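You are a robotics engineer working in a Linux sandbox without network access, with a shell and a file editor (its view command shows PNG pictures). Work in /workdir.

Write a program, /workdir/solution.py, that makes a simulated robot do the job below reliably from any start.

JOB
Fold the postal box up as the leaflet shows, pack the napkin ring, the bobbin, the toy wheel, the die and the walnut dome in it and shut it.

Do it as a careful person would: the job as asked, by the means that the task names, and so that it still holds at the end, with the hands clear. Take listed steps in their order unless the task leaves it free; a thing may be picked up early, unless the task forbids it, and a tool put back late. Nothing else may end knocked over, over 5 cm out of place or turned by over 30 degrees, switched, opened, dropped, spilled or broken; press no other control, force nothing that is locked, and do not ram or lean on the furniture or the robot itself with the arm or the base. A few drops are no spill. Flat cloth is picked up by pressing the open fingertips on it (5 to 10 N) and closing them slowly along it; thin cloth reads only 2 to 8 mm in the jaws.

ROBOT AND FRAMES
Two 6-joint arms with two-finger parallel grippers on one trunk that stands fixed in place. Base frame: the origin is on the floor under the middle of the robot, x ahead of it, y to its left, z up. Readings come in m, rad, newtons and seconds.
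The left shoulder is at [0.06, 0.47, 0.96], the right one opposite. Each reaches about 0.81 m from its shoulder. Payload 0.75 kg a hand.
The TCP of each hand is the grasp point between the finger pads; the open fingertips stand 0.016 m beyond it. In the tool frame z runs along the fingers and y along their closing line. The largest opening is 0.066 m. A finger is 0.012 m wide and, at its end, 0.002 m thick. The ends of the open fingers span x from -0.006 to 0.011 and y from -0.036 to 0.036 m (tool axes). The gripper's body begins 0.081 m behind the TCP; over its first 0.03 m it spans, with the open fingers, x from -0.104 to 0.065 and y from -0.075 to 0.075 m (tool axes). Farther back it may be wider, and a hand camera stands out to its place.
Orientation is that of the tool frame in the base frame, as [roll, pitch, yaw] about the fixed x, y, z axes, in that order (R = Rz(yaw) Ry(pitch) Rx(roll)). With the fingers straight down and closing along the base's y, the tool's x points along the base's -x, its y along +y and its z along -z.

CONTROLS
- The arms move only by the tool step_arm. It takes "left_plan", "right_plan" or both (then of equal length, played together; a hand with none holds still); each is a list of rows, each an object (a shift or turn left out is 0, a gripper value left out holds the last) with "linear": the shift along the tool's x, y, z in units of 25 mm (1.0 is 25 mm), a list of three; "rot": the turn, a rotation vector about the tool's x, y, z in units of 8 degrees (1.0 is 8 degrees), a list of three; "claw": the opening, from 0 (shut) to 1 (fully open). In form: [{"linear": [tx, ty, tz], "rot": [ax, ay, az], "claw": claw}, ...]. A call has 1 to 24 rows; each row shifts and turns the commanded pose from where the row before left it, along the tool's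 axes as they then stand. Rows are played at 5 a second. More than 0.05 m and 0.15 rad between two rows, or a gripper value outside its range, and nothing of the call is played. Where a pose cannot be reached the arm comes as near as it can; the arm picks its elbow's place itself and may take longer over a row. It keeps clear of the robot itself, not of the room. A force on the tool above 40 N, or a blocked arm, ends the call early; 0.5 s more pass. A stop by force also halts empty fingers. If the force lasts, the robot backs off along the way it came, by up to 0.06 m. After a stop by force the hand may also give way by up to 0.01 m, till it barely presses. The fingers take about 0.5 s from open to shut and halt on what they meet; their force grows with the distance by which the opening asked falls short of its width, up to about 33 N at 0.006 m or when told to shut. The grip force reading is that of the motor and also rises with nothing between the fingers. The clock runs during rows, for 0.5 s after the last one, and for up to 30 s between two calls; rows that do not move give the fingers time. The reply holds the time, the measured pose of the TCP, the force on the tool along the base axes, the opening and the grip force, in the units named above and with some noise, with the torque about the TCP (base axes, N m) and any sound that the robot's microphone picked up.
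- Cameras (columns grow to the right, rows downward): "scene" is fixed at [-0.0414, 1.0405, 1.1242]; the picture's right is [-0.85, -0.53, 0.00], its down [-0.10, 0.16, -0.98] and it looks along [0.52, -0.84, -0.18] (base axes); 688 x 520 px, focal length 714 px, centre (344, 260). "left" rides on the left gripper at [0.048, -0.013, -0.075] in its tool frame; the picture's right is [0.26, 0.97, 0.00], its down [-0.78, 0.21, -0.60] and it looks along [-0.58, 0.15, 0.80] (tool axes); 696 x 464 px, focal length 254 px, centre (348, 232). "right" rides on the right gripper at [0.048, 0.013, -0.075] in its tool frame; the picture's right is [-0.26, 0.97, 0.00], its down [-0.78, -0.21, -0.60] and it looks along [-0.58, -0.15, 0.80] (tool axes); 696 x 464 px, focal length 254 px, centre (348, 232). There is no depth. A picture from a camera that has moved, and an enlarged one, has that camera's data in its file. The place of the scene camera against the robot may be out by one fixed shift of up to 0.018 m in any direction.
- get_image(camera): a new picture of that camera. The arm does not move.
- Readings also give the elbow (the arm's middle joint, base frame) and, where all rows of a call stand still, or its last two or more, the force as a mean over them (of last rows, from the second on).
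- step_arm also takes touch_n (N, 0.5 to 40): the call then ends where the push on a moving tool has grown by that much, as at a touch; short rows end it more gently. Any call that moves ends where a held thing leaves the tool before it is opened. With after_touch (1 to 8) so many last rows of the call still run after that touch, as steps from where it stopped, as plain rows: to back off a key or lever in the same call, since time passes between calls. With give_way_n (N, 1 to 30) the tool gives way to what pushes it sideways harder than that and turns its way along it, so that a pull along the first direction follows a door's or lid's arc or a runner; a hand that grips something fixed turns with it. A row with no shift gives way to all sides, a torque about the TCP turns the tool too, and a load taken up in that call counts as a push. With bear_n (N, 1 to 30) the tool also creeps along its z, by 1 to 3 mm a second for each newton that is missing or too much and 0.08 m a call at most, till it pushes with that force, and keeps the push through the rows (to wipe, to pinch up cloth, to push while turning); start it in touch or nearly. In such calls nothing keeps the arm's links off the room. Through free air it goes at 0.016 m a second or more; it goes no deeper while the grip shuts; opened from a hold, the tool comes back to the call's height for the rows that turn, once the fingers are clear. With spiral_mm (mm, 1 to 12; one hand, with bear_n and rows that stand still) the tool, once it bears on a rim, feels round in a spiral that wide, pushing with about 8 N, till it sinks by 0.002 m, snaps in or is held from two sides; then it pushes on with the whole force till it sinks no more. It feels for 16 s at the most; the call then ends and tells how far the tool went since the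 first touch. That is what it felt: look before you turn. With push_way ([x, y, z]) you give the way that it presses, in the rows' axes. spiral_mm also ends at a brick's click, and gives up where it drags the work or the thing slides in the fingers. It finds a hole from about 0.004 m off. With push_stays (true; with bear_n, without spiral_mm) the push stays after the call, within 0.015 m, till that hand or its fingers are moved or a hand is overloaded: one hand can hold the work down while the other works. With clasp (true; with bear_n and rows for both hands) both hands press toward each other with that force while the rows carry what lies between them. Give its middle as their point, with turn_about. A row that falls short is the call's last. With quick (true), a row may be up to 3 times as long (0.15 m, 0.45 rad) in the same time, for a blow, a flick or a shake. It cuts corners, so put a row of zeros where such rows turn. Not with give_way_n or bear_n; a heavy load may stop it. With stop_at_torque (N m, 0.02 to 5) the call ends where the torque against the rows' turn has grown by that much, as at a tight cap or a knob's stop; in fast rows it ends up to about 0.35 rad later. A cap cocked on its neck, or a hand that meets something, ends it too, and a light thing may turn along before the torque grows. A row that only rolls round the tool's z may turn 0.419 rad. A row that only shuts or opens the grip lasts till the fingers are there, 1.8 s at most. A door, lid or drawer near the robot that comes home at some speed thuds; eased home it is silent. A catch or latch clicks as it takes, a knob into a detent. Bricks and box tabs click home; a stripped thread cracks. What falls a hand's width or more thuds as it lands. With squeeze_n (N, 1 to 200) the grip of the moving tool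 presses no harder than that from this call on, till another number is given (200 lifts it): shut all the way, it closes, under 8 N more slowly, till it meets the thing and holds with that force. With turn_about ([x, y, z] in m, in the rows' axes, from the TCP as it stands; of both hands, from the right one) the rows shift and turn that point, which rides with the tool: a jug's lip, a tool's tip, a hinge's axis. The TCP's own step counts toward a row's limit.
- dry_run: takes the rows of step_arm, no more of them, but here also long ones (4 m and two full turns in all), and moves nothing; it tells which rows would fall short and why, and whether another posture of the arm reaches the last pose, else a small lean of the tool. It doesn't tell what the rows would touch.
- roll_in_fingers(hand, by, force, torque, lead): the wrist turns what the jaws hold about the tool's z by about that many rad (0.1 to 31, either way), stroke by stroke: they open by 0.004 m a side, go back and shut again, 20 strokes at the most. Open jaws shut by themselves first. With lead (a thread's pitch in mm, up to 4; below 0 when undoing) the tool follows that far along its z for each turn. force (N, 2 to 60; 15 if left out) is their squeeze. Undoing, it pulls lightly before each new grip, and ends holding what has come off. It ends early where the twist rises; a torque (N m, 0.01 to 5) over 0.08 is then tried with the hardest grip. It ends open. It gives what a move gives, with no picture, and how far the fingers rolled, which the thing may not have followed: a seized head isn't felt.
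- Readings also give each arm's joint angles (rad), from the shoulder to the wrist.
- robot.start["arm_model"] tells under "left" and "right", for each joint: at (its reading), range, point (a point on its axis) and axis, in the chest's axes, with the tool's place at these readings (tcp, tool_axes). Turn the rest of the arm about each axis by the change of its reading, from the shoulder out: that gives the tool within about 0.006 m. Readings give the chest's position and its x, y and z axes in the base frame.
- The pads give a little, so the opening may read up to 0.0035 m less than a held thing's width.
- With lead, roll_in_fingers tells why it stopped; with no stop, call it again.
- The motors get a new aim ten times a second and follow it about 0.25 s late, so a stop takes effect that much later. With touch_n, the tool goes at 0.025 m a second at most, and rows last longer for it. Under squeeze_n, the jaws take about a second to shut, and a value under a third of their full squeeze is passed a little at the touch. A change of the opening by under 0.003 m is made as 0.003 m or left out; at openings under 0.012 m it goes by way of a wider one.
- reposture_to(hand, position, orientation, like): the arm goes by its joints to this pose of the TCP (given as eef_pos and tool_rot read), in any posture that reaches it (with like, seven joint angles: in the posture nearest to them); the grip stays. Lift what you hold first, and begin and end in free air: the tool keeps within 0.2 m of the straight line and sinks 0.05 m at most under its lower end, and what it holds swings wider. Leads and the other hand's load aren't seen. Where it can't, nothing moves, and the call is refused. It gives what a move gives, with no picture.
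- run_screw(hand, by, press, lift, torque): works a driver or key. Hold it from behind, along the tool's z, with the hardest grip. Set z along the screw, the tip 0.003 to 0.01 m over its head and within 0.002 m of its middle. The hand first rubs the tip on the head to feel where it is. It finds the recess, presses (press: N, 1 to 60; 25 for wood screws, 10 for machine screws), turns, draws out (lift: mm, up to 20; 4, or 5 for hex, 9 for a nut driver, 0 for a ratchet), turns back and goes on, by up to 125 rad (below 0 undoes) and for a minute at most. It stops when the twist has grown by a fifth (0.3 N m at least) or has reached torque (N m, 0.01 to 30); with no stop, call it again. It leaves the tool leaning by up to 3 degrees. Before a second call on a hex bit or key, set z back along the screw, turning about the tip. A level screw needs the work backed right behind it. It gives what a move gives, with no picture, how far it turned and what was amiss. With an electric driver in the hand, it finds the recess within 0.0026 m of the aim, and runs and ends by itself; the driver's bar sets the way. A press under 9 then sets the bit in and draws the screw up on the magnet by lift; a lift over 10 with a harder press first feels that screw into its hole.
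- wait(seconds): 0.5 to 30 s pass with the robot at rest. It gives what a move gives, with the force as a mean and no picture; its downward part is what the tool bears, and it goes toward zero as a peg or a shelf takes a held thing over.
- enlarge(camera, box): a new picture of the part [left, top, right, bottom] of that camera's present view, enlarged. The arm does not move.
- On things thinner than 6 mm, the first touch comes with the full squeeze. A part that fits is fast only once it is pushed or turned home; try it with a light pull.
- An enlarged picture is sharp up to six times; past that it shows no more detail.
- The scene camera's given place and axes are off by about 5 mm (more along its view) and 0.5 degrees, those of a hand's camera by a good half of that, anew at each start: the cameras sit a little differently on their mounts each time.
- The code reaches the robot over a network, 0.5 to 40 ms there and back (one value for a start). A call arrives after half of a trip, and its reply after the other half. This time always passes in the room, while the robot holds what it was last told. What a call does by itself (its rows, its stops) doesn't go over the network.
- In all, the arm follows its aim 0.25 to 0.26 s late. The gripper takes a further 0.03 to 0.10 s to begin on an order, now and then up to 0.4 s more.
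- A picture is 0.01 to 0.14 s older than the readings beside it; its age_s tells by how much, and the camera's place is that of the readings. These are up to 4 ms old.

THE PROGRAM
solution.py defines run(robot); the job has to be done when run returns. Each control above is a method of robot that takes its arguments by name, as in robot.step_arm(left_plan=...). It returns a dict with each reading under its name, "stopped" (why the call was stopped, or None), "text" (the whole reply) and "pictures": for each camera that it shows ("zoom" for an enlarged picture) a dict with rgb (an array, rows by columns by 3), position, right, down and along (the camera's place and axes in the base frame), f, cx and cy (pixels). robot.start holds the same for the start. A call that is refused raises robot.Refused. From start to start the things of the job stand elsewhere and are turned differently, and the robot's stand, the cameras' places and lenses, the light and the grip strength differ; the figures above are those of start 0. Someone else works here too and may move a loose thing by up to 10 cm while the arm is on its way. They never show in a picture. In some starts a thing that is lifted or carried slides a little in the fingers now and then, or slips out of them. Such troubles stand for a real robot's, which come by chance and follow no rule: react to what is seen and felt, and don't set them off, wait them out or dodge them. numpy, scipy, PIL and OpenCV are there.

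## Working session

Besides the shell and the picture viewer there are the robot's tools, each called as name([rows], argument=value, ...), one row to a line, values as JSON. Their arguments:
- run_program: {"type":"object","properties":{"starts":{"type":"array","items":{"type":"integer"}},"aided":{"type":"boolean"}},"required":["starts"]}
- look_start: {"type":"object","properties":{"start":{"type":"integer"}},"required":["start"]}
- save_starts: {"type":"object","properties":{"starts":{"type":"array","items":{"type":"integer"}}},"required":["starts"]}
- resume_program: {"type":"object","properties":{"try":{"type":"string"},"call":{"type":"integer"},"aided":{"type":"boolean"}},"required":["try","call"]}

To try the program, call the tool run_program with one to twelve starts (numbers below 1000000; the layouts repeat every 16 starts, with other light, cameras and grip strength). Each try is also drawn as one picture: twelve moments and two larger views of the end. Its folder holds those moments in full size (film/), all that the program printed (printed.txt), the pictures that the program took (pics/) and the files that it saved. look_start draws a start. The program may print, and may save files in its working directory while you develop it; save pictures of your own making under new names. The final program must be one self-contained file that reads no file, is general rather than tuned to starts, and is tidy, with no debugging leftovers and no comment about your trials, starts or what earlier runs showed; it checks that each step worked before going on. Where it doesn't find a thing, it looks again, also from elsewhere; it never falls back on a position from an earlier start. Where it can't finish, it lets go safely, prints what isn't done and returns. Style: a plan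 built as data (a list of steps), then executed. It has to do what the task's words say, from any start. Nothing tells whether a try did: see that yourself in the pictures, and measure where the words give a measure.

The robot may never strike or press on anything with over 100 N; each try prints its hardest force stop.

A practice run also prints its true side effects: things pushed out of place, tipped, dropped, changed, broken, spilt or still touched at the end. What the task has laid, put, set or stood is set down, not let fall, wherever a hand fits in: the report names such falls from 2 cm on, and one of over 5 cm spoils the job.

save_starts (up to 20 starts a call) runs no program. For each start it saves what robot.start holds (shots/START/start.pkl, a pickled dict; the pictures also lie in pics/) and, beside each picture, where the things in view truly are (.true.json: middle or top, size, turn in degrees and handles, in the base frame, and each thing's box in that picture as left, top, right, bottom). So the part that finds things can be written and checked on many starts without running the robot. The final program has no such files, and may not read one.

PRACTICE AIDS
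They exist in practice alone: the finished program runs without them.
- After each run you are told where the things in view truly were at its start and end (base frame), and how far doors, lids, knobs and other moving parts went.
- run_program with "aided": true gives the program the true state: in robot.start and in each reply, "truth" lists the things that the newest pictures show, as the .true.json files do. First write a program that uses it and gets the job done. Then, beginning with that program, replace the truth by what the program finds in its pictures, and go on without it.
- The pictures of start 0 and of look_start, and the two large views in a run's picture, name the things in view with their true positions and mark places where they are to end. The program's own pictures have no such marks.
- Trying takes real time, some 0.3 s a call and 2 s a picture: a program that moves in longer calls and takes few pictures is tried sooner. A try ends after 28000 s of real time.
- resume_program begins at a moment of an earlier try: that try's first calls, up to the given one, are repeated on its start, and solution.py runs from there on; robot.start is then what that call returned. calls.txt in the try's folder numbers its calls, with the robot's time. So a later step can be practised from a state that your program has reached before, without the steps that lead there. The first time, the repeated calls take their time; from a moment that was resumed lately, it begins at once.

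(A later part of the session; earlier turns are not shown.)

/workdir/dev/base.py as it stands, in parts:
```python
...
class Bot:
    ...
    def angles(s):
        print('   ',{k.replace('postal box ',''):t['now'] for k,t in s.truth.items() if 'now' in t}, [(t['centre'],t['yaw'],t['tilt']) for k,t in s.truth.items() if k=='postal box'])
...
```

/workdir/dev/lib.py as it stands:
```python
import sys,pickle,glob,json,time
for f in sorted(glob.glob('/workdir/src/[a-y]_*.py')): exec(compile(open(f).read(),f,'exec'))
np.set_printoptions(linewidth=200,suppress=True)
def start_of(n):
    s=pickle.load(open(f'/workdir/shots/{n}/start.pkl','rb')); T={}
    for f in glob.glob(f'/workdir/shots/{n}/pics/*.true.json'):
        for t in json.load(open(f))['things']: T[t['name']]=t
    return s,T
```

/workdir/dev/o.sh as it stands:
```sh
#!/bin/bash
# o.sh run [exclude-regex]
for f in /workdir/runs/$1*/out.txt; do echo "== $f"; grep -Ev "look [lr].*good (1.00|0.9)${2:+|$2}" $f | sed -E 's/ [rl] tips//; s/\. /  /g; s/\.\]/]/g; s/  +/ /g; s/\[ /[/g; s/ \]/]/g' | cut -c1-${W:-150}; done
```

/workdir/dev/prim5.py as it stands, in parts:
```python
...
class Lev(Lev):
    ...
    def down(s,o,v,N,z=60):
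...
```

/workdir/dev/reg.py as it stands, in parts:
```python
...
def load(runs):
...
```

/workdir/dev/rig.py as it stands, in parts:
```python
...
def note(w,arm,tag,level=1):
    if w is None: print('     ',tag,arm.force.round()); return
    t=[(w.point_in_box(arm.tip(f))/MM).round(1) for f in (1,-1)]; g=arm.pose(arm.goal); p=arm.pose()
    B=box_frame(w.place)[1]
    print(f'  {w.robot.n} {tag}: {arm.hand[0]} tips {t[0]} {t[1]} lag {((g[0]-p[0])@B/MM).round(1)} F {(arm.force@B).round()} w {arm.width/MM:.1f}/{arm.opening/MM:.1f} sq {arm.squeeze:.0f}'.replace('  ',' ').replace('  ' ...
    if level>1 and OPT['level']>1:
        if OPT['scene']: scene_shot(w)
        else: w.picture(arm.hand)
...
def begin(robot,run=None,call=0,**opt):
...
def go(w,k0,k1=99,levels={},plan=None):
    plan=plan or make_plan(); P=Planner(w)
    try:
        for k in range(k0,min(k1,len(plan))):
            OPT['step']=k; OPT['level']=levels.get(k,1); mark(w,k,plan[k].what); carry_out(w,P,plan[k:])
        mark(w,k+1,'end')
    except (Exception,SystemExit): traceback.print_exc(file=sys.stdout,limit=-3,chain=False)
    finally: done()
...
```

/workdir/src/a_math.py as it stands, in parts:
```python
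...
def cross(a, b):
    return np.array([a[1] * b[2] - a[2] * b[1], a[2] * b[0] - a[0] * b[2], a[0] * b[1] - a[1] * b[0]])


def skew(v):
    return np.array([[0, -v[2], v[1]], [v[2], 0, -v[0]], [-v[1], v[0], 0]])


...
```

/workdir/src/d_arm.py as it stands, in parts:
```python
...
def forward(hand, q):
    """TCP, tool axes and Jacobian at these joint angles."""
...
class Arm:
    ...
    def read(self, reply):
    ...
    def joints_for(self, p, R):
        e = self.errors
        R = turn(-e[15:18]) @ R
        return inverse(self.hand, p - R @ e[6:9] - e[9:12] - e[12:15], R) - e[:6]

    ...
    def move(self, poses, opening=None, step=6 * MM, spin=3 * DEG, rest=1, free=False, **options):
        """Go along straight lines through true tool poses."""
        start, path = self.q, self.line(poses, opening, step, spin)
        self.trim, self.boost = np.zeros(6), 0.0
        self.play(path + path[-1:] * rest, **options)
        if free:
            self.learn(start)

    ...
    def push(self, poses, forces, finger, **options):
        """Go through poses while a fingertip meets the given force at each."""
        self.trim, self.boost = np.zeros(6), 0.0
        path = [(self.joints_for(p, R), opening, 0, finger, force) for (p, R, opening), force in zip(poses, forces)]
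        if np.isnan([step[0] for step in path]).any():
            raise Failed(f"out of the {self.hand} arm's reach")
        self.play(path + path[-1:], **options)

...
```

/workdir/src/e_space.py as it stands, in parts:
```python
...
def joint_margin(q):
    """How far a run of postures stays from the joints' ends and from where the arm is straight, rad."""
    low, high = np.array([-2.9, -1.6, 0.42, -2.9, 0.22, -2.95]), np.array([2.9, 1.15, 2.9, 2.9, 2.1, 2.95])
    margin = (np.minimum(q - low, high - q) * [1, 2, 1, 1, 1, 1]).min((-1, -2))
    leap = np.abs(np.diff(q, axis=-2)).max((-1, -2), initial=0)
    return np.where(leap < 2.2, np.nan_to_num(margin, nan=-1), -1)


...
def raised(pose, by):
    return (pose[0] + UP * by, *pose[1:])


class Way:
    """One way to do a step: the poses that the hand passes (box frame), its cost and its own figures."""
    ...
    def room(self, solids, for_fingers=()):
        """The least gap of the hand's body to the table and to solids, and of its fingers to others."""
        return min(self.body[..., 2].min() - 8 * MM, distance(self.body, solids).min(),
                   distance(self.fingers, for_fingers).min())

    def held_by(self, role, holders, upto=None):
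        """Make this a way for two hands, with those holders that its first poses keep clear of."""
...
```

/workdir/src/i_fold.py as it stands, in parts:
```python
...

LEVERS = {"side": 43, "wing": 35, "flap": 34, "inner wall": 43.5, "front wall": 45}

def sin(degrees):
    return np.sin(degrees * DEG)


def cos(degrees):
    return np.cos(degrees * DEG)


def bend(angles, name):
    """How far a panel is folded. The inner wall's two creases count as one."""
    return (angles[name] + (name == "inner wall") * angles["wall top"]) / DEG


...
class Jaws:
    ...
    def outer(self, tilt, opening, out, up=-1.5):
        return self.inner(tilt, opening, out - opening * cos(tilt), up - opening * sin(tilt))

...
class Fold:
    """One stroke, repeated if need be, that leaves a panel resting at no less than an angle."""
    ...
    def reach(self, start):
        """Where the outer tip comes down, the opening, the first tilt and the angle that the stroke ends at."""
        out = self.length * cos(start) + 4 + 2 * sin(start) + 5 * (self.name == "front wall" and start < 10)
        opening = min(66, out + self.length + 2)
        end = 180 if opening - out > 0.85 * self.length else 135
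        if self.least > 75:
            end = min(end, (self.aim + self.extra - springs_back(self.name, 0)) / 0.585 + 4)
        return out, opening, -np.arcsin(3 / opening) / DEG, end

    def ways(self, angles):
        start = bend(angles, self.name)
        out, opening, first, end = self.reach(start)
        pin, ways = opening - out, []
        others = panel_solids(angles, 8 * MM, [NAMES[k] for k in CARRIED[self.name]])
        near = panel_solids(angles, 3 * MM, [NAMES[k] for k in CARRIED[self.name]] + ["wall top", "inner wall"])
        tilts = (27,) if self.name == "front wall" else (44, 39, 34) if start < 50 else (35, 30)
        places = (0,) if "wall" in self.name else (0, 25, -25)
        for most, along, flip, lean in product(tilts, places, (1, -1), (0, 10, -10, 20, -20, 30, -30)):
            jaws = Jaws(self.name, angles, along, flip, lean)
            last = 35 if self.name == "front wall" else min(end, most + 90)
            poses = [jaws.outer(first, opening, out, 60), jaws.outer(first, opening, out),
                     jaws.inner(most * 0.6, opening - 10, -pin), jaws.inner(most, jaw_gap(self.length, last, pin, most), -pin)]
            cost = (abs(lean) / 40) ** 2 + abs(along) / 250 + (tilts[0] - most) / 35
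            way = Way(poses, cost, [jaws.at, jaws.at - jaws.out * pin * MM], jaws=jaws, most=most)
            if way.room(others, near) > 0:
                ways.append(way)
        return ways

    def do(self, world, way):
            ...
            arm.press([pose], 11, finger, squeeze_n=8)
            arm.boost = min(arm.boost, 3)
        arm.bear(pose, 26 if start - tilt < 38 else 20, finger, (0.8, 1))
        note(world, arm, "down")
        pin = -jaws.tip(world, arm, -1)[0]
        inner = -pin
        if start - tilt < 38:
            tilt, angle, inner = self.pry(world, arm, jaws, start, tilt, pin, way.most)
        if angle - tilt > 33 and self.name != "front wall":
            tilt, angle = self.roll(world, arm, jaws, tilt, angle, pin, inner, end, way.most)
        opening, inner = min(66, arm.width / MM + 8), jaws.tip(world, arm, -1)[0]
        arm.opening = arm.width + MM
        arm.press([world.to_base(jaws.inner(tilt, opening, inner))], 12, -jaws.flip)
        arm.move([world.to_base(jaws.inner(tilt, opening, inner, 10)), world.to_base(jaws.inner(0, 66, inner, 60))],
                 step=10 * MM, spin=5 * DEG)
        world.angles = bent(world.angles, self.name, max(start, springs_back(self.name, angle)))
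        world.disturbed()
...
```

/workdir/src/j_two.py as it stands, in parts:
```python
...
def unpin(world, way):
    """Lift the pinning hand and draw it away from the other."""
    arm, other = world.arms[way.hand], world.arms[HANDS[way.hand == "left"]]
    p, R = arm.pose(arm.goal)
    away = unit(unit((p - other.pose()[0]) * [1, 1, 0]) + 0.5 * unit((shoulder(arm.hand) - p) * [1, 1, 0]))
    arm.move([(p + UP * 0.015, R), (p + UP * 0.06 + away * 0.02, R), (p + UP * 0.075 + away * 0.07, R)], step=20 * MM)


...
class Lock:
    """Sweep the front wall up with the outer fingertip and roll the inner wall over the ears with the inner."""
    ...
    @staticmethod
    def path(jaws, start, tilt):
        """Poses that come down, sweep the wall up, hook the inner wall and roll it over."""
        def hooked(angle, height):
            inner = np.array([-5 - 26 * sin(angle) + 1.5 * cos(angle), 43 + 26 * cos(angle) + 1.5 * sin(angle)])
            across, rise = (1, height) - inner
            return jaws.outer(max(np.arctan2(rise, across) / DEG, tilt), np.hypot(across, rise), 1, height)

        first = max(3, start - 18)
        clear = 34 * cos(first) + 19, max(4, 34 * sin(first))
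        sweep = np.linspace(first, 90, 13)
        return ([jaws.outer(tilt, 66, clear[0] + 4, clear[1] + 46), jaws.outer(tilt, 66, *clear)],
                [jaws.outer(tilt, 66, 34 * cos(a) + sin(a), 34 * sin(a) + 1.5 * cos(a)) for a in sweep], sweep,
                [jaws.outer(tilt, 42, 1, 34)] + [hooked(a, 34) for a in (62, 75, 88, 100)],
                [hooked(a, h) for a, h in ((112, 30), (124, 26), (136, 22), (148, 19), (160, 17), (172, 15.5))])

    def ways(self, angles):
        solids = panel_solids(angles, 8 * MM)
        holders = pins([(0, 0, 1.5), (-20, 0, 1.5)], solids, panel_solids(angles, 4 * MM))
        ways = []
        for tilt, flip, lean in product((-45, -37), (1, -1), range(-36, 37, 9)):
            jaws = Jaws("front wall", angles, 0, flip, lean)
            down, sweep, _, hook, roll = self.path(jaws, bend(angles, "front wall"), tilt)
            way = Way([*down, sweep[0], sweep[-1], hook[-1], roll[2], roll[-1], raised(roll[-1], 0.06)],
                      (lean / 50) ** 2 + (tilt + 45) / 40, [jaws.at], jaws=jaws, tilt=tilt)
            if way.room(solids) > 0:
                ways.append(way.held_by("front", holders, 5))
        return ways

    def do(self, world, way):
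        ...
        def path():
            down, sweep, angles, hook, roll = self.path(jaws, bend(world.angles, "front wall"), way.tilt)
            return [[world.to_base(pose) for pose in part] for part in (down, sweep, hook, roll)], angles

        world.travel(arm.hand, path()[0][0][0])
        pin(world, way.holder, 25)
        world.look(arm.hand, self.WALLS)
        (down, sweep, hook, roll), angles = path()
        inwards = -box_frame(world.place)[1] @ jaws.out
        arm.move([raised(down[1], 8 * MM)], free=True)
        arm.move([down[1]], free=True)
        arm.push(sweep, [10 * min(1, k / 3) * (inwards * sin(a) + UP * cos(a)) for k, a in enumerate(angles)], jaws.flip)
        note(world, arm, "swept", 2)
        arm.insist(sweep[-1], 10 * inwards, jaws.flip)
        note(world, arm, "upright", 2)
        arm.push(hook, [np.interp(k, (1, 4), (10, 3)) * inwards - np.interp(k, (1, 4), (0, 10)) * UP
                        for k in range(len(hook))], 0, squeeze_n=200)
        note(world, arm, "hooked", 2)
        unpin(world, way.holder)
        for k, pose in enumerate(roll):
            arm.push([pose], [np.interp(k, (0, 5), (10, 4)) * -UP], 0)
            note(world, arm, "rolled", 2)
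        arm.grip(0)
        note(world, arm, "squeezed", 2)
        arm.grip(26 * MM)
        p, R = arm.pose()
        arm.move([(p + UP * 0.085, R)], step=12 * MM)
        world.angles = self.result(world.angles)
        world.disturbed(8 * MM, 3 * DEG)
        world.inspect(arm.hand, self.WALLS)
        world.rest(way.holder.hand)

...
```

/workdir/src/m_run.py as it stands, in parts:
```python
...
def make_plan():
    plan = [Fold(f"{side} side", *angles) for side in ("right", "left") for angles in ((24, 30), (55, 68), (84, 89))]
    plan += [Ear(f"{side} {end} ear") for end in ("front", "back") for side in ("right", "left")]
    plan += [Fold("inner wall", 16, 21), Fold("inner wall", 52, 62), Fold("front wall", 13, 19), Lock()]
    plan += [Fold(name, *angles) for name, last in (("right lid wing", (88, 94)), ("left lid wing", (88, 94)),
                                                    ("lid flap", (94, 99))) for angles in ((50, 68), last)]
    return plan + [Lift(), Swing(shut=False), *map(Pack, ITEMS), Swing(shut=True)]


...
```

```bash
cd /workdir; python - <<'E'
import re
def sub(f,a,b,n=1):
    s=open(f).read(); assert s.count(a)>=1,(f,a); open(f,'w').write(s.replace(a,b) if n==0 else s.replace(a,b,n))
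f='src/i_fold.py'
sub(f,', "front wall": 45}','}')
sub(f,' + 5 * (self.name == "front wall" and start < 10)','')
sub(f,'tilts = (27,) if self.name == "front wall" else (44, 39, 34) if start < 50 else (35, 30)','tilts = (44, 39, 34) if start < 50 else (35, 30)')
sub(f,'last = 35 if self.name == "front wall" else min(end, most + 90)','last = min(end, most + 90)')
sub(f,' and self.name != "front wall":',':')
sub(f,'''[NAMES[k] for k in CARRIED[self.name]] + ["wall top", "inner wall"])''','''[NAMES[k] for k in CARRIED[self.name]] + ["wall top"])''')
sub('src/m_run.py','Fold("front wall", 13, 19), ','')
f='src/j_two.py'
sub(f,'''    arm.move([(p + UP * 0.015, R), (p + UP * 0.06 + away * 0.02, R), (p + UP * 0.075 + away * 0.07, R)], step=20 * MM)
''','''    for far in (1, 0.5, 0):
        poses = [(p + UP * up + away * out * far, R) for up, out in ((0.015, 0), (0.06, 0.02), (0.075, 0.07))]
        if joint_margin(np.array([arm.joints_for(*pose) for pose in poses])) > -0.05:
            break
    arm.move(poses, step=20 * MM)
''')
sub(f,'def path(jaws, start, tilt):','def path(jaws, angles, tilt):')
sub(f,'''        first = max(3, start - 18)
        clear = 34 * cos(first) + 19, max(4, 34 * sin(first))
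        sweep = np.linspace(first, 90, 13)
        return ([jaws.outer(tilt, 66, clear[0] + 4, clear[1] + 46), jaws.outer(tilt, 66, *clear)],
                [jaws.outer(tilt, 66, 34 * cos(a) + sin(a), 34 * sin(a) + 1.5 * cos(a)) for a in sweep], sweep,
''','''        start, bends = bend(angles, "front wall"), np.cumsum([angles[name] for name in Lock.WALLS])
        beyond = np.cumsum((43, 7, 43) * np.cos(bends)).max() + 10
        sweep = np.linspace(max(0, start - 18), 90, 17)
        radius = 34 + max(0, 14.3 - start) * np.interp(sweep, (0, 14, 27, 38), (1, 0.86, 0.28, 0))
        tips = np.column_stack([radius * cos(sweep) + sin(sweep), radius * sin(sweep)])
        return ([jaws.outer(tilt, 66, *at) for at in ((beyond, tips[0, 1] + 52), (beyond, tips[0, 1] + 7), tips[0] + (6, 2))],
                [jaws.outer(tilt, 66, *at) for at in tips], sweep,
''')
sub(f,'self.path(jaws, bend(angles, "front wall"), tilt)','self.path(jaws, angles, tilt)')
sub(f,'[jaws.at], jaws=jaws, tilt=tilt)\n            if way.room(solids) > 0:\n                ways.append(way.held_by("front", holders, 5))','[jaws.at], jaws=jaws, tilt=tilt)\n            if way.room(solids) > 0:\n                ways.append(way.held_by("front", holders, 5))')
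sub(f,'way = Way([*down, sweep[0]','way = Way([*down[:2], sweep[0]')
sub(f,'self.path(jaws, bend(world.angles, "front wall"), way.tilt)','self.path(jaws, world.angles, way.tilt)')
sub(f,'''        arm.move([raised(down[1], 8 * MM)], free=True)
        arm.move([down[1]], free=True)
        arm.push(sweep, [10 * min(1, k / 3) * (inwards * sin(a) + UP * cos(a)) for k, a in enumerate(angles)], jaws.flip)
''','''        arm.move([down[1]], free=True)
        arm.move([down[2]], free=True)
        note(world, arm, "low", 2)
        catch = 6 * (bend(world.angles, "front wall") < 12) * inwards
        arm.push(sweep[:1], [catch], jaws.flip)
        note(world, arm, "caught", 2)
        forces = [10 * min(1, k / 3) * (inwards * sin(a) + UP * cos(a)) + catch * max(0, 1 - a / 45)
                  for k, a in enumerate(angles)]
        arm.push(sweep[:4], forces[:4], jaws.flip)
        note(world, arm, "s1", 2)
        arm.push(sweep[4:8], forces[4:8], jaws.flip)
        note(world, arm, "s2", 2)
        arm.push(sweep[8:], forces[8:], jaws.flip)
''')
E
grep -n "def joint_margin" -A8 src/e_space.py
cat > solution.py <<'E'
import sys; sys.path.insert(0,'/workdir/dev')
from rig import *
def run(robot):
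    w,k=begin(robot,'071_start3',489,maxfails=0); go(w,k,13,levels={12:2})
E
```

```text
83:def joint_margin(q):
84-    """How far a run of postures stays from the joints' ends and from where the arm is straight, rad."""
85-    low, high = np.array([-2.9, -1.6, 0.42, -2.9, 0.22, -2.95]), np.array([2.9, 1.15, 2.9, 2.9, 2.1, 2.95])
86-    margin = (np.minimum(q - low, high - q) * [1, 2, 1, 1, 1, 1]).min((-1, -2))
87-    leap = np.abs(np.diff(q, axis=-2)).max((-1, -2), initial=0)
88-    return np.where(leap < 2.2, np.nan_to_num(margin, nan=-1), -1)
89-
90-
91-def tool_at(at, along, closing, finger=0, opening=0.0):
```

resume_program(try="071_start3", call=489, aided=true)

```text
start 3: the program ran to its end; ended at 1153 s after 186 calls; force stops 0; side effects: none; picture: runs/072_start3/film.png
truly, at the start (base frame, m): postal box middle [0.255, -0.203, 0.741], turned 140.0 degrees; napkin ring middle [0.468, 0.046, 0.754], turned -119.0 degrees; postal box inside top [0.254, -0.204, 0.743], turned 140.0 degrees; bobbin middle [0.523, 0.001, 0.756], turned -124.0 degrees; toy wheel middle [0.474, -0.061, 0.75], turned -117.0 degrees; die middle [0.605, -0.07, 0.755], turned -96.0 degrees; walnut dome middle [0.562, -0.12, 0.754], turned -128.0 degrees; leaflet middle [0.421, -0.423, 0.873], turned -136.0 degrees; postal box left side middle [0.334, -0.269, 0.741], turned to 0.0 degrees (shut 90.0, open 0.0); postal box left back ear middle [0.265, -0.352, 0.741], turned to 0.0 degrees (shut 90.0, open 0.0); postal box left front ear middle [0.405, -0.184, 0.741], turned to -0.0 degrees (shut 90.0, open 0.0); postal box right front ear middle [0.247, -0.052, 0.741], turned to -0.0 degrees (shut 90.0, open 0.0); postal box inner wall middle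 [0.356, -0.082, 0.741], turned to 0.0 degrees (shut 90.0, open 0.0); postal box wall top middle [0.34, -0.101, 0.741], turned to 0.0 degrees (shut 90.0, open 0.0); postal box back wall middle [0.185, -0.286, 0.741], turned to -0.0 degrees (shut 90.0, open 0.0); postal box left lid wing middle [0.189, -0.427, 0.741], turned to 0.0 degrees (shut 90.0, open 0.0)
truly, at the end (base frame, m): postal box middle [0.359, -0.12, 0.742], turned 138.0 degrees; napkin ring middle [0.598, 0.047, 0.754], turned -134.0 degrees; postal box inside top [0.358, -0.121, 0.743], turned 138.0 degrees; bobbin middle [0.684, -0.182, 0.756], turned 161.0 degrees; toy wheel middle [0.578, -0.185, 0.75], turned -132.0 degrees; die middle [0.605, -0.07, 0.755], turned -96.0 degrees; walnut dome middle [0.627, -0.126, 0.754], turned -129.0 degrees; postal box right side middle [0.298, -0.065, 0.763], turned to 86.4 degrees (shut 90.0, open 0.0); postal box right front ear middle [0.375, -0.019, 0.765], turned to 85.3 degrees (shut 90.0, open 0.0); postal box inner wall middle [0.417, -0.056, 0.79], turned to 55.3 degrees (shut 90.0, open 0.0); postal box right back ear middle [0.257, -0.146, 0.764], turned to 79.8 degrees (shut 90.0, open 0.0); postal box wall top middle [0.432, -0.039, 0.781], turned to 51.5 degrees (shut 90.0, open 0.0); postal box front wall middle [0.425, -0.047, 0.76], turned to 57.8 degrees (shut 90.0, open 0.0); postal box back wall middle [0.287, -0.201, 0.741], turned to -0.0 degrees (shut 90.0, open 0.0); postal box left front ear middle [0.459, -0.094, 0.765], turned to 84.2 degrees (shut 90.0, open 0.0); postal box left side middle [0.421, -0.176, 0.763], turned to 84.6 degrees (shut 90.0, open 0.0)
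truly, parts that move: postal box left side turns from 90 (shut) to 0 (open) degrees: 0 at the start, 0 to 92.3 on the way, 84.6 at the end; postal box left back ear turns from 90 (shut) to 0 (open) degrees: 0 at the start, -10.1 to 158 on the way, 81.6 at the end; postal box left front ear turns from 90 (shut) to 0 (open) degrees: -0 at the start, -0 to 141.4 on the way, 84.2 at the end; postal box right front ear turns from 90 (shut) to 0 (open) degrees: -0 at the start, -0 to 147.2 on the way, 85.3 at the end; postal box inner wall turns from 90 (shut) to 0 (open) degrees: 0 at the start, -0.1 to 103.2 on the way, 55.3 at the end; postal box wall top turns from 90 (shut) to 0 (open) degrees: 0 at the start, -0.3 to 93.3 on the way, 51.5 at the end; postal box back wall turns from 90 (shut) to 0 (open) degrees: -0 at the start, -4.1 to 1.5 on the way, -0 at the end; postal box left lid wing turns from 90 (shut) to 0 (open) degrees: 0 at the start, 0 to 0.4 on the way, 0.4 at the end
```

```bash
cd /workdir; W=170 dev/o.sh 072 'zzzz' | tail -75
```

```text
 588 look r n 48 good 0.71 dx [3.8 4.9 0.1] err [0.7 -6.2] -0.3 
 594 pin: [-19.6 -2.1 0.9] [-22.2 -0.6 1] lag [0.9 1.3 1.5] F [-3 -2 21] w 3.0/4.0 sq 0
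 595 look l n 52 good 0.37 dx [-0 0.3 -0.1] err [0.8 -6.3] -0.4 {'front wall': (96, 58), 'wall top': (23, 23), 'inner wall': (43, 43)}
 597 low: [99.7 -3.7 49.9] [54.1 -3.1 96.1] lag [0.3 3.2 -12.1] F [2 2 12] w 64.9/66.0 sq 0
 T 598 {inner wall: 71, wall top: 38, front wall: 48, right front ear: 77, left side: 79, left front ear: 77}
 599 caught: [100.2 -5.1 49.2] [54.9 -4.6 95.3] lag [-6.3 4.6 -13.3] F [8 16 20] w 64.6/66.0 sq 0
 T 600 {front wall: 47}
 601 s1: [66.9 -0.2 48.4] [21.5 2.3 95.1] lag [25.6 -1.1 -12.4] F [1 1 10] w 65.1/66.0 sq 0
 T 602 {inner wall: 69, front wall: 86, left side: 89, right front ear: 124, left front ear: 124}
 603 s2: [65 0.3 46.9] [19.7 2.9 93.5] lag [25.6 -1.6 -10.7] F [1 1 11] w 65.1/66.0 sq 0
 T 604 {front wall: 87, left side: 86, right front ear: 89, left front ear: 89}
 605 swept: [62.2 0.5 46.9] [17.1 3.1 93.5] lag [24.4 -1.7 -10.3] F [2 2 12] w 64.9/66.0 sq 0
 T 606 {inner wall: 64, front wall: 91, right front ear: 90, left front ear: 92}
 606 upright: [62.2 0.5 46.9] [17.1 3.1 93.5] lag [24.4 -1.7 -10.3] F [2 2 12] w 64.9/66.0 sq 0
 608 hooked: [70.2 1.4 35.4] [39.5 2.5 41.1] lag [16.8 -2.2 1] F [-3 1 14] w 31.3/32.4 sq 0
 T 609 {inner wall: 96, wall top: 45, front wall: 86, right front ear: 89, left front ear: 89, left side: 87}
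 611 rolled: [76.5 1.6 33.6] [45.3 2.3 38] lag [11.5 -2.1 -1.3] F [-0 11 18] w 31.5/31.0 sq 0
 T 612 {wall top: 56, front wall: 87, back wall: -4, right side: 88, box: (0.316, -0.163, 47.0, 8)}
 613 rolled: [75.5 0.7 32] [48.1 1.3 35.5] lag [11.7 -1.1 -3.7] F [-0 14 20] w 27.6/28.6 sq 0
 T 614 {inner wall: 82, wall top: 70, back wall: -3, right side: 89}
 615 rolled: [73.1 -1.4 31.9] [49.6 -0.8 34.9] lag [13.7 0.8 -7.4] F [-4 3 20] w 23.7/25.4 sq 0
 T 616 {inner wall: 74, wall top: 74, front wall: 86, back wall: -2, box: (0.319, -0.165, 47.0, 2)}
 617 rolled: [71.8 -1.6 31.3] [52 -1.1 33.8] lag [15.2 1 -9.9] F [-4 3 22] w 20.0/21.2 sq 0
 T 618 {inner wall: 68, wall top: 78, back wall: -1}
 619 rolled: [71.5 -2.6 29.8] [55.7 -2.1 31.8] lag [15.8 1.9 -10.4] F [-5 3 21] w 15.9/16.4 sq 0
 T 620 {inner wall: 54, wall top: 91, front wall: 88}
 621 rolled: [76.5 -2.8 30.5] [66.5 -2.6 32.2] lag [10.6 2.3 -12.6] F [-6 -5 12] w 10.1/11.3 sq 0
 T 622 {inner wall: 56, wall top: 92, right front ear: 90, left front ear: 90, back wall: -4, box: (0.322, -0.164, 48.0, 8)}
 623 squeezed: [74.8 -3.4 30.8] [74.8 -3.4 30.8] lag [7.3 3 -12] F [-5 -5 11] w 0.0/0.0 sq 27
 T 624 {wall top: 87, front wall: 87, right front ear: 89, left front ear: 89, back wall: -1, box: (0.324, -0.164, 48.0, 0)}
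 T 629 {back wall: 0, left side: 85, right side: 86, box: (0.332, -0.146, 46.0, 0)}
 SYNC place
 doubt 13.1 629 look l n 136 good 0.89 dx [3.2 5.3 -0.3] err [0.9 -6.8] -0.4 {'front wall': (86, 87), 'wall top': (87, 87), 'inner wall': (56, 56)}
 route from [0.127 0.343] 46 -> here left cost 0.29 score 1.02 {'tilt': -45} (1, -27)
 T 635 {inner wall: 53, wall top: 48, front wall: 58, right front ear: 85, left front ear: 84}
 635 look r n 70 good 0.67 dx [-0.2 -0.6 -0.1] err [0.6 -6.4] -0.4 
 640 pin: [-18.6 0.3 0.6] [-22.6 2.6 0.6] lag [0.6 -1.4 1.9] F [-1 3 25] w 4.6/4.0 sq 0
 641 look l n 43 good 0.00 dx [-0 0 -0] err [0.6 -6.4] -0.4 {'front wall': (87, 58), 'wall top': (87, 48), 'inner wall': (56, 53)}
 643 low: [106.5 -1.1 44] [61.1 -0.9 90.6] lag [-1.6 0.9 -7.9] F [5 10 16] w 65.1/66.0 sq 0
 T 644 {inner wall: 47, wall top: 68, front wall: 47, right front ear: 83, left front ear: 83, left side: 86}
 645 caught: [111.7 -5.6 39.3] [65.5 -6.1 85.5] lag [-12.1 5.5 -5.1] F [10 14 17] w 65.3/66.0 sq 0
 T 646 {inner wall: 42, wall top: 78, front wall: 38, left front ear: 82, right front ear: 82, left side: 87}
 647 s1: [72.9 -3.1 47.5] [27 -0.6 94.6] lag [24 1.8 -12.7] F [3 -1 6] w 65.8/66.0 sq 0
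 T 648 {inner wall: 62, wall top: 60, front wall: 54, right front ear: 111, left side: 89, left front ear: 111}
 649 s2: [66.7 -0.9 46.6] [20.9 1.8 93.8] lag [27.2 -0.4 -11.1] F [2 0 5] w 65.8/66.0 sq 0
 T 650 {wall top: 59, front wall: 59, right front ear: 113, left side: 90, left front ear: 115}
 651 swept: [62.3 0.3 44] [16.6 2.9 90.6] lag [24.7 -1.5 -7.6] F [2 2 9] w 65.3/66.0 sq 0
 T 652 {front wall: 64, right front ear: 115, left side: 92, right side: 92}
 652 upright: [62.3 0.3 44] [16.6 2.9 90.6] lag [24.7 -1.5 -7.6] F [2 2 9] w 65.3/66.0 sq 0
 654 hooked: [60.6 7 23.3] [30.6 7.9 29.1] lag [26 -7.3 13] F [-7 -4 8] w 30.6/32.4 sq 0
 T 655 {inner wall: 103, wall top: 40, front wall: 85, right front ear: 89, left front ear: 89, left side: 90}
 657 rolled: [75.3 6.2 18.9] [44.1 6.8 23.3] lag [12.7 -6.2 13.3] F [-3 9 14] w 31.5/31.0 sq 0
 T 658 {inner wall: 78, wall top: 70, front wall: 86, right side: 90, back wall: -2, box: (0.342, -0.134, 47.0, 3)}
 659 rolled: [76.1 5 18.2] [48.6 5.4 21.4] lag [11.3 -5 10.2] F [-2 6 15] w 27.6/28.6 sq 0
 T 660 {inner wall: 74, wall top: 74, right side: 89}
 661 rolled: [74.7 3.1 17.3] [50.6 3.5 20.1] lag [12.6 -3.3 7.1] F [-3 3 17] w 24.2/25.4 sq 0
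 T 662 {inner wall: 62, wall top: 84, front wall: 87, back wall: -1, box: (0.346, -0.136, 48.0, 0)}
 663 rolled: [74.1 2.5 16.6] [54 2.9 19.1] lag [13.2 -2.7 4.7] F [-5 0 19] w 20.2/21.2 sq 0
 T 664 {inner wall: 56, wall top: 89, front wall: 88, back wall: 0}
 665 rolled: [74 1 16.2] [58.7 1.4 18] lag [13.2 -1.4 3.2] F [-5 2 19] w 15.4/16.4 sq 0
 T 666 {inner wall: 50, wall top: 93, front wall: 89, right front ear: 90, left front ear: 90}
 667 rolled: [75.4 0.5 17.9] [64.8 0.8 19.7] lag [12 -0.8 -0.1] F [-6 -5 8] w 10.8/11.3 sq 0
 T 668 {front wall: 88, right front ear: 89, left front ear: 89, back wall: -1, right side: 90, box: (0.35, -0.137, 49.0, 3)}
 669 squeezed: [75.8 -0.2 18.3] [75.8 -0.2 18.3] lag [6.4 0 0.4] F [-2 -1 6] w 0.0/0.0 sq 28
 T 670 {inner wall: 57, wall top: 85, front wall: 87, right side: 89, back wall: 0, box: (0.351, -0.137, 49.0, 0)}
 T 674 {right side: 86, right front ear: 85, inner wall: 55, box: (0.359, -0.12, 48.0, 0)}
 SYNC place
 doubt 13.2 674 look l n 107 good 0.66 dx [3.7 5.2 -0] err [0.2 -7.7] -0.6 {'front wall': (86, 87), 'wall top': (85, 85), 'inner wall': (55, 55)}
Traceback (most recent call last):
 File "/workdir/dev/rig.py", line 101, in go
 OPT['step']=k; OPT['level']=levels.get(k,1); mark(w,k,plan[k].what); carry_out(w,P,plan[k:])
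 ~~~~~~~~~^^^^^^^^^^^^^^
 File "/workdir/src/m_run.py", line 42, in carry_out
 raise Failed(f"could not {step.what}")
lib.Failed: could not lock the front wall
```

```bash
cd /workdir; W=170 dev/o.sh 072 'zzzz' | head -62; ls runs/072_start3/*.png | head -40 | xargs -n1 basename | tr '\n' ' '
```

```text
== /workdir/runs/072_start3/out.txt
MARK 489 0s 0s [12] lock the front wall
 route from [0.109 0.336] 44 -> here left cost 0.29 score 1.02 {'tilt': -45} (1, -27)
 496 look r n 85 good 0.71 dx [2.2 -0.5 0] err [1.5 -5.7] -0.9 
 502 pin: [-19.5 -0.5 0.7] [-22.7 1.3 0.7] lag [1 -0.4 1.8] F [-3 0 22] w 3.7/4.0 sq 0
 503 look l n 102 good 0.72 dx [0.4 -1.6 1.3] err [1.4 -5.8] -0.9 {'front wall': (-1, 0), 'wall top': (22, 22), 'inner wall': (42, 42)}
 505 low: [143.1 0.3 2.6] [96.3 -0 49.2] lag [-1.5 -0.1 1.6] F [1 7 2] w 66.0/66.0 sq 0
 507 caught: [135.8 -3.1 3.8] [89.2 -3 50.6] lag [-0.2 2.8 -1.6] F [6 -1 -0] w 66.0/66.0 sq 0
 T 508 {front wall: 2}
 509 s1: [118.2 -1.4 22.6] [72.2 -0.5 70] lag [11.2 0.8 -7.5] F [4 -4 -5] w 66.0/66.0 sq 0
 T 510 {front wall: 37}
 511 s2: [103.5 -2.1 33.6] [57.7 -0.8 81.1] lag [9.4 1.3 -9.9] F [4 -3 -4] w 66.0/66.0 sq 0
 T 512 {front wall: 64, right front ear: 83, left front ear: 84, left side: 82}
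 513 swept: [85.2 0.5 38.1] [38.7 0.9 85] lag [2.4 -0.8 -2] F [11 6 -2] w 66.0/66.0 sq 0
 T 514 {front wall: 94, right front ear: 121, left front ear: 122, left side: 80}
 514 upright: [85.2 0.5 38.1] [38.7 0.9 85] lag [2.4 -0.8 -2] F [11 6 -2] w 66.0/66.0 sq 0
 516 hooked: [79.8 0.3 45.4] [47.8 0.4 52] lag [7.7 -0.5 -9.4] F [4 9 16] w 32.7/32.4 sq 1
 T 517 {wall top: 27, inner wall: 50, front wall: 100, right front ear: 137, left front ear: 136, left side: 73}
 519 rolled: [78.3 0.1 45.9] [47.2 0.2 51.3] lag [9.3 -0.4 -14] F [1 12 20] w 31.5/31.0 sq 6
 T 520 {wall top: 29, right front ear: 139, left front ear: 138, right side: 73}
 521 rolled: [78.2 -2.5 46.8] [47.9 -2.4 51.4] lag [10.1 2 -18.9] F [2 15 22] w 30.6/28.6 sq 6
 T 522 {inner wall: 52, wall top: 28, right side: 74}
 523 rolled: [77.9 -4.8 46.7] [49.7 -4.6 51.1] lag [11 4.1 -22.8] F [-1 5 26] w 28.5/25.4 sq 9
 T 524 {inner wall: 53, right front ear: 140, left front ear: 139, box: (0.314, -0.158, 45.0, 0)}
 525 rolled: [78 -7.5 47.6] [56.2 -7.3 51] lag [9.7 6.7 -26.4] F [-0 5 21] w 22.1/21.2 sq 3
 T 526 {wall top: 30, inner wall: 51, right front ear: 141, left front ear: 141, right side: 75}
 527 rolled: [76.7 -8.4 48.4] [58.6 -8.1 51.2] lag [11.5 7.4 -29.2] F [-1 5 24] w 18.4/16.4 sq 8
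 529 rolled: [77.3 -10.2 48.7] [64.6 -9.9 51.3] lag [10.7 9.1 -30.9] F [-5 -6 13] w 12.9/11.3 sq 5
 T 530 {wall top: 32, inner wall: 50, front wall: 99, right front ear: 139, left front ear: 139, right side: 74}
 531 squeezed: [72.7 -10.3 52.2] [72.7 -10.3 52.2] lag [9 9.3 -33.1] F [-2 -1 13] w 0.0/0.0 sq 26
 T 532 {wall top: 33, inner wall: 47, front wall: 96, right front ear: 121, left front ear: 121, right side: 75, box: (0.314, -0.161, 44.0, 0)}
 T 537 {inner wall: 43, left side: 76, wall top: 22, right front ear: 81, right side: 76, front wall: 57, box: (0.304, -0.162, 45.0, 0)}
 doubt 12.6 537 look l n 126 good 0.85 dx [9.9 -0.8 -0.6] err [2.9 -5.4] -0.4 {'front wall': (59, 57), 'wall top': (22, 22), 'inner wall': (42, 43)}
 route from [0.099 0.335] 45 -> here left cost 0.29 score 1.02 {'tilt': -45} (1, -27)
 T 543 {left front ear: 82}
 543 look r n 79 good 0.71 dx [1.8 -0.4 0.2] err [1.5 -6.3] -0.4 
 549 pin: [-19.4 -0 0.9] [-22.2 1.6 0.9] lag [0.7 -0.7 1.6] F [-2 3 20] w 3.2/4.0 sq 0
 550 look l n 57 good 0.81 dx [0 0.9 -0.8] err [1.5 -6.5] -0.3 {'front wall': (58, 57), 'wall top': (23, 22), 'inner wall': (43, 43)}
 552 low: [118.9 -5.7 33.9] [72.3 -4.4 80.6] lag [0.4 4.8 -7.7] F [1 -2 1] w 66.0/66.0 sq 0
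 554 caught: [112 -2.7 27.7] [65.4 -2.3 74.5] lag [1.2 2.4 -3.5] F [-1 -1 2] w 66.0/66.0 sq 0
 556 s1: [91.8 2.7 33.7] [45.8 3.5 81] lag [17.2 -3 -5.8] F [3 1 -4] w 66.0/66.0 sq 0
 T 557 {front wall: 85, right front ear: 88, left front ear: 88}
 558 s2: [87.1 2 38.7] [41.1 3 86] lag [15.9 -2.4 -6.6] F [4 -2 -4] w 66.0/66.0 sq 0
 T 559 {inner wall: 42, wall top: 20, front wall: 92, right front ear: 95, left front ear: 95}
 560 swept: [80.7 2.2 39.4] [34.2 2.7 86.2] lag [6.9 -2.4 -3.2] F [10 4 -1] w 66.0/66.0 sq 0
 T 561 {front wall: 101, right front ear: 147, left side: 72, left front ear: 141}
 561 upright: [80.7 2.2 39.4] [34.2 2.7 86.2] lag [6.9 -2.4 -3.2] F [10 4 -1] w 66.0/66.0 sq 0
 563 hooked: [61.7 5.1 50.9] [31.3 5.7 57.4] lag [24.8 -5.6 -14.8] F [-3 12 19] w 31.1/32.4 sq 0
 T 564 {inner wall: 46, wall top: 30, front wall: 100, right front ear: 136, left side: 71, left front ear: 136}
 566 rolled: [68.8 0.5 50.8] [38.4 1 56] lag [18.4 -1.2 -18.7] F [-4 11 21] w 30.8/31.0 sq 0
 T 567 {inner wall: 47, wall top: 32, front wall: 99, right side: 72, box: (0.312, -0.161, 46.0, 0)}
 568 rolled: [71.9 -1.3 50.1] [45.1 -1.1 54.1] lag [14.6 0.7 -21.9] F [-2 12 22] w 27.1/28.6 sq 0
 T 569 {front wall: 100, right front ear: 139, left front ear: 139, right side: 74, box: (0.316, -0.16, 46.0, 0)}
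 570 rolled: [72.8 -4.3 50.1] [48.3 -4.1 53.8] lag [14.2 3.5 -25.8] F [-5 5 24] w 24.8/25.4 sq 0
 T 571 {inner wall: 46, wall top: 34, right front ear: 140, left front ear: 140, right side: 75, box: (0.319, -0.162, 46.0, 0)}
 572 rolled: [72.3 -5.1 50.2] [52.3 -4.9 53.3] lag [14.5 4.3 -28.9] F [-2 7 26] w 20.2/21.2 sq 0
 T 573 {wall top: 35}
 574 rolled: [73.2 -7.1 50.1] [57.9 -7 52.4] lag [13.6 6.2 -30.7] F [-4 4 25] w 15.4/16.4 sq 0
 T 575 {front wall: 99, right front ear: 141, left front ear: 141, right side: 76}
 576 rolled: [74.4 -7.4 50.4] [64.3 -7.2 52.4] lag [12.4 6.5 -32.4] F [-5 -6 14] w 10.3/11.3 sq 0
 T 577 {inner wall: 48, wall top: 36, front wall: 97, right front ear: 138, left front ear: 138}
 578 squeezed: [73.8 -7.7 50.4] [73.8 -7.7 50.4] lag [8 6.9 -31.3] F [-4 -5 12] w 0.0/0.0 sq 24
film.png p0496.png p0503.png p0506.png p0508.png p0510.png p0512.png p0514.png p0515.png p0517.png p0520.png p0522.png p0524.png p0526.png p0528.png p0530.png p0532.png p0537.png p0543.png p0550.png p0553.png p0555.png p0557.png p0559.png p0561.png p0562.png p0564.png p0567.png p0569.png p0571.png p0573.png p0575.png p0577.png p0579.png p0583.png p0588.png p0595.png p0598.png p0600.png p0602.png 
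```

```bash
cd /workdir; cat > dev/lg.py <<'E'
import sys,pickle,glob; sys.path.insert(0,'/workdir/dev')
from lib import *
L=pickle.load(open(glob.glob(f'/workdir/runs/{sys.argv[1]}*/log.pkl')[0],'rb')); a,b=map(int,sys.argv[2:4])
np.set_printoptions(linewidth=200,suppress=True)
for e in L:
    if a<=e['n']<=b and (len(sys.argv)<5 or e['h'][0]==sys.argv[4]):
        h=e['h']; q=np.array(e['r'][h+'_joint angles'])[JOINTS]
        print(e['n'],h[0],e['by'][:6],e['rows'],'q',q.round(2),'miss',((e['goal']-q)*1e3).round().astype(int),'aim-q',((e['aim']-q)*1e3).round().astype(int),'s',e['sense'].round().astype(int),'b',(e['bias']*1e3).round().astype(int)[:3],'F',np.round(e['r'][h+'_force']).astype(int))
E
python dev/lg.py 072 490 514 l; python dev/lg.py 072 533 554 l
```

```text
490 l swing 19 q [ 0.68  0.72  1.3   0.88  0.96 -0.4 ] miss [-18 -11 -14   5   6  -6] aim-q [  8  14 -36  -1   4   6] s [ 1  1 -1  1 -1 -1] b [ 24   5 -15] F [-5  5  1]
491 l swing 6 q [ 0.78  0.91  1.19  1.02  0.85 -0.46] miss [-18 -19   3  11  -4 -17] aim-q [  8   6 -19   4  -6  -5] s [ 1  1 -1  1 -1 -1] b [ 24   5 -15] F [-4  6  1]
504 l move 9 q [ 0.78  0.98  1.19  1.1   0.8  -0.56] miss [-8 -6  0 -6  2  4] aim-q [  3   5 -23  -5  -3   3] s [ 1  1 -1  1 -1 -1] b [  9  -9 -16] F [-4  5  2]
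505 l move 6 q [ 0.81  0.99  1.18  1.09  0.77 -0.54] miss [  1  -6   9  13  -4 -13] aim-q [  6   2 -16   7  -7  -3] s [ 1  1 -1  1 -1  1] b [  4 -12 -18] F [-4  5  2]
507 l push 2 q [ 0.83  1.    1.18  1.12  0.74 -0.56] miss [-2 -3  5 -9 10  5] aim-q [ 32   2 -15   0   9   9] s [ 1  1 -1  1 -1  1] b [  5 -15 -13] F [5 4 0]
509 l push 5 q [ 0.85  0.96  1.19  1.12  0.75 -0.52] miss [-17   8   0 -25   4   9] aim-q [ 19 -49 -19  -4   5   9] s [ 1 -1  1 -1 -1  1] b [  5 -15 -13] F [ 6  0 -5]
511 l push 5 q [ 0.88  0.94  1.19  1.12  0.74 -0.5 ] miss [-13   9   0 -33   0  23] aim-q [ 26 -44 -22 -15   0  25] s [ 1 -1  0 -1 -1  1] b [  5 -15 -13] F [ 5  1 -4]
513 l push 10 q [ 0.92  0.93  1.19  1.07  0.71 -0.43] miss [ -2   3  -6 -14   3  15] aim-q [ 49 -23 -28  -2   5  21] s [ 1 -1 -1 -1 -1  1] b [  5 -15 -13] F [ 4 12 -2]
533 l do 2 q [1.08 0.92 1.07 0.   0.62 0.33] miss [-7 48  0 -6 22 -6] aim-q [ -4  23   0  -6  18 -12] s [-1 -1  1  1 -1 -1] b [  5 -15 -13] F [ 0 -2  9]
534 l move 11 q [ 1.08  0.8   0.99 -0.01  0.81  0.35] miss [ 1 -5 -3  0  2  4] aim-q [  8 -39 -23  -6   6   4] s [ 1 -1 -1 -1  1  1] b [  5 -15 -13] F [ 0  1 -2]
535 l swing 20 q [ 1.12  0.82  0.62 -0.04  1.3  -1.04] miss [  1  14 -33   2  22   0] aim-q [  8  19 -53  -4  26  -6] s [ 1  1 -1 -1  1 -1] b [  5 -15 -13] F [-4  9 -2]
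536 l swing 7 q [ 1.13  0.97  0.54 -0.05  1.4  -1.31] miss [  1  13 -33   3  21   5] aim-q [  8  18 -53  -3  25   0] s [ 1  1 -1 -1  1 -1] b [  5 -15 -13] F [-5 10 -2]
539 l swing 20 q [ 0.87  0.76  1.19  1.01  0.78 -0.37] miss [ -1 -11  22 -13  -9  18] aim-q [  3   6  -8 -11   2  22] s [-1  1  1  1 -1  1] b [  6  -2 -37] F [ 1 -1  2]
540 l swing 4 q [ 0.87  0.86  1.18  1.01  0.78 -0.35] miss [  1 -20  24  -9  -9   0] aim-q [ 5 -2 -6 -7  2  4] s [-1  1  1  1 -1  1] b [  6  -2 -37] F [-3  3  1]
551 l move 9 q [ 0.87  0.94  1.19  1.08  0.74 -0.47] miss [  0  -8  17   4 -11   3] aim-q [  9  -3 -13  -5  -7   3] s [ 1  1 -1  1 -1 -1] b [  6 -15 -23] F [-3  5  2]
552 l move 2 q [ 0.88  0.94  1.19  1.1   0.72 -0.49] miss [ 0  3 13 -8  4 14] aim-q [  9   3 -10 -14   0  17] s [ 1  1 -1  1 -1 -1] b [  7 -20 -16] F [ 2 -1  1]
554 l push 2 q [ 0.89  0.94  1.19  1.1   0.7  -0.48] miss [-2  1  5 -6  9  6] aim-q [  6   5 -14 -20  10  28] s [ 1  1 -1  1 -1  1] b [  6 -17 -11] F [ 0 -1  2]
```

```bash
cd /workdir; cat > /tmp/g.py <<'E'
import sys,pickle,glob; sys.path.insert(0,'/workdir/dev')
from lib import *
np.set_printoptions(linewidth=200,suppress=True,precision=1)
def grav(h,q):
    p,R,J=forward(h,q); tool=-(J.T@np.r_[UP,cross(-0.1*R[:,2],UP)])
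    fore=np.sin(q[1]+q[2]); up=np.sin(q[1]+0.197)
    return tool,fore,up
for f in sorted(glob.glob('/workdir/runs/0[67]*/log.pkl')):
    L=pickle.load(open(f,'rb'))
    for h in HANDS:
        D=[]
        for i,e in enumerate(L):
            if e['h']!=h or e['by']!='swing' or e['r'].get('stopped'): continue
            if i+1<len(L) and L[i+1]['by']=='swing' and L[i+1]['n']==e['n']+1 and e['rows']>=19: continue
            q=np.array(e['r'][h+'_joint angles'])[JOINTS]
            D.append((q,(e['aim']-q)*1e3,e['sense'],*grav(h,q)))
        if len(D)<18: continue
        q,y,s,tool,fore,up=map(np.array,zip(*D))
        print(f[14:24],h[0],len(D))
        for j in range(6):
            ok=np.abs(s[:,j])==1
            def fit(*cols):
                A=np.column_stack(cols)[ok]; c=np.linalg.lstsq(A,y[ok,j],rcond=None)[0]; return c,np.std(y[ok,j]-A@c).round(1)
            one=np.ones(len(D))
            a=fit(one,s[:,j])
            b=fit(one,s[:,j],tool[:,j],*([fore,up] if j==1 else [fore] if j==2 else []))
            if j in(1,2,4): print('   j',j,*a,'|',*b)
            else: print('   j',j,*a)
E
python /tmp/g.py
```

```text
Traceback (most recent call last):
  File "/tmp/g.py", line 13, in <module>
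    if e['h']!=h or e['by']!='swing' or e['r'].get('stopped'): continue
       ~^^^^^
KeyError: 'h'
```

```bash
cd /workdir; sed -i "s/if e\['h'\]!=h or/if e.get('h')!=h or/; s/L\[i+1\]\['by'\]/L[i+1].get('by')/" /tmp/g.py; python /tmp/g.py
```

```text
067_start5 r 26
   j 0 [2.3 0.3] 5.7
   j 1 [-4.2 11.2] 8.1 | [  4.9  13.5  -9.2  -2.2 -10. ] 7.1
   j 2 [-10.9   7.1] 8.3 | [-5.6  6.7 -0.7 -6. ] 8.2
   j 3 [-0.2  0.9] 5.4
   j 4 [4.3 3.3] 6.7 | [  4.2   3.8 113.7] 6.4
   j 5 [1.7 2.3] 8.8
069_start3 r 38
   j 0 [5.  1.6] 6.0
   j 1 [-12.7  20. ] 9.1 | [ 17.6  21.6  34.6 -32.8 -30. ] 7.6
   j 2 [4.1 4.9] 15.4 | [  7.8   4.8 -61.2  14.1] 15.3
   j 3 [-3.1  2.3] 5.2
   j 4 [-9.4  2. ] 26.8 | [ -9.5   1.9 -31.6] 26.8
   j 5 [2.5 3.7] 8.0
071_start3 r 21
   j 0 [4.  1.4] 3.8
   j 1 [-15.1  20.8] 9.6 | [ -0.   22.7 -78.8  34.5 -12.2] 8.0
   j 2 [4.2 2.8] 15.5 | [-38.    5.1 -37.3  57.7] 15.2
   j 3 [-0.9 -0.6] 4.6
   j 4 [-3.   1.9] 10.8 | [ -2.9   1.8 -17.1] 10.8
   j 5 [-0.6  3.9] 4.9
```

```bash
cd /workdir; cat > /tmp/g.py <<'E'
import sys,pickle,glob; sys.path.insert(0,'/workdir/dev')
from lib import *
np.set_printoptions(linewidth=200,suppress=True,precision=1)
def feats(h,q,s):
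    p,R,J=forward(h,q); tool=-(J.T@np.r_[UP,cross(-0.1*R[:,2],UP)])
    M=np.eye(6); M[:3,3:]=-skew(p-np.array([.4,0,.85]))
    G=np.zeros((6,6)); G[1,0]=1; G[2,1]=1; G[1,2]=tool[1]; G[2,3]=tool[2]; G[3:,4]=tool[3:]*10; G[1,5]=np.sin(q[1]+.197)
    return np.linalg.solve(J,M),G,np.diag(s)
def load(runs):
    L=[]
    for r,upto in runs: L+=[e for e in pickle.load(open(glob.glob(f'/workdir/runs/{r}*/log.pkl')[0],'rb')) if e['n']<=upto]
    return L
for runs in ([('067_start5',9999)],[('069_start3',334),('071_start3',489),('072',9999)],[('068',9999)]):
    L=load(runs)
    for h in HANDS:
        segs=[[]]
        for i,e in enumerate(L):
            if e.get('h')!=h: continue
            if e['r'].get('stopped'): segs.append([]); continue
            if e['by']!='swing': continue
            if i+1<len(L) and L[i+1].get('by')=='swing' and L[i+1]['n']==e['n']+1 and e['rows']>=19: continue
            q=np.array(e['r'][h+'_joint angles'])[JOINTS]
            segs[-1].append(((e['aim']-q)*1e3,*feats(h,q,e['sense']),e['n']))
        for D in segs:
            if len(D)<5: continue
            y,C,G,S,n=map(np.array,zip(*D)); y=y.ravel(); I=np.tile(np.eye(6),(len(D),1,1))
            out=[]
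            for name,A,sd in(('bias',[I,S],[20]*6+[10]*6),('cart',[C,G,S],[10]*6+[15,10,20,20,10,10]+[10]*6)):
                A=np.concatenate(A,2).reshape(len(y),-1); c=np.linalg.solve(A.T@A/25+np.diag(1/np.array(sd)**2.),A.T@y/25)
                out.append((name,(y-A@c).reshape(-1,6).std(0)))
            print(runs[0][0],h[0],n[0],n[-1],len(D),*out[0],*out[1],'\n      ',c[:6],c[6:12],c[12:])
E
python /tmp/g.py
```

```text
067_start5 l 1 127 6 bias [1.6 1.7 2.4 4.8 1.4 4.5] cart [1.7 1.5 2.1 2.2 1.2 3.6] 
       [-0.4 -0.3 -4.3  5.   1.9  0.8] [-10.2  -3.4  -6.4  -4.2  -3.8  -0.2] [0.2 5.2 3.1 0.9 2.8 1.9]
067_start5 r 2 112 12 bias [2.2 4.9 5.2 4.5 4.8 5.8] cart [1.8 3.3 4.1 3.9 3.8 3.8] 
       [-0.9 -1.  -4.3 -4.7  7.8  1.3] [ -6.3  -2.6 -18.7  -8.   -0.6  -3.8] [ 1.6 11.4  5.1  2.2  2.5  0.2]
067_start5 r 123 215 12 bias [6.7 5.8 5.1 5.5 3.2 9.2] cart [1.4 4.4 3.4 2.5 2.4 4.4] 
       [ 0.2  1.6 -6.5 -9.2  9.5  0.7] [ -7.9  -0.9 -16.2  -7.2  -3.  -11.7] [ 3.1 17.5  8.5  2.6  3.6  5.3]
069_start3 l 1 673 23 bias [  3.9   8.9  12.7  19.8  35.8 261.6] cart [  4.6  14.5  20.8  22.3  41.7 259.7] 
       [ -2.3  -0.1   8.7  -2.  -14.5  17.4] [ 45.3 -13.9 -29.3  -4.8  15.1 -42.5] [-1.7 24.9 12.7  6.3  8.2 57.9]
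069_start3 r 2 126 16 bias [1.7 5.8 4.5 2.6 3.7 2.5] cart [1.5 3.2 3.7 2.3 3.2 2.7] 
       [-1.4 -1.3 -2.8 -2.9  3.1  1.2] [ -3.6  -2.5 -10.6  -8.   -0.3 -12.4] [ 1.8 19.   6.7  2.3  1.6  4.7]
069_start3 r 141 465 32 bias [ 4.3  6.6 11.7  4.9  7.   5.5] cart [2.2 3.8 7.7 4.3 5.  4.5] 
       [ -7.1  -2.3 -11.7 -19.   12.2   9.3] [-12.3  -7.4 -17.  -19.5  -7.1  -7.3] [ 2.1 20.8  7.8  2.5  1.2  2.7]
069_start3 r 488 675 9 bias [11.2  2.9 11.1  7.7  4.6 11.7] cart [2.5 2.5 5.  2.7 2.7 5.2] 
       [ -3.6  -3.6 -13.2 -26.5  12.    5. ] [ -8.3 -11.3  -9.4   2.8  -2.2  -0.8] [-0.3 12.1  5.6  0.9  0.8  2.4]
```

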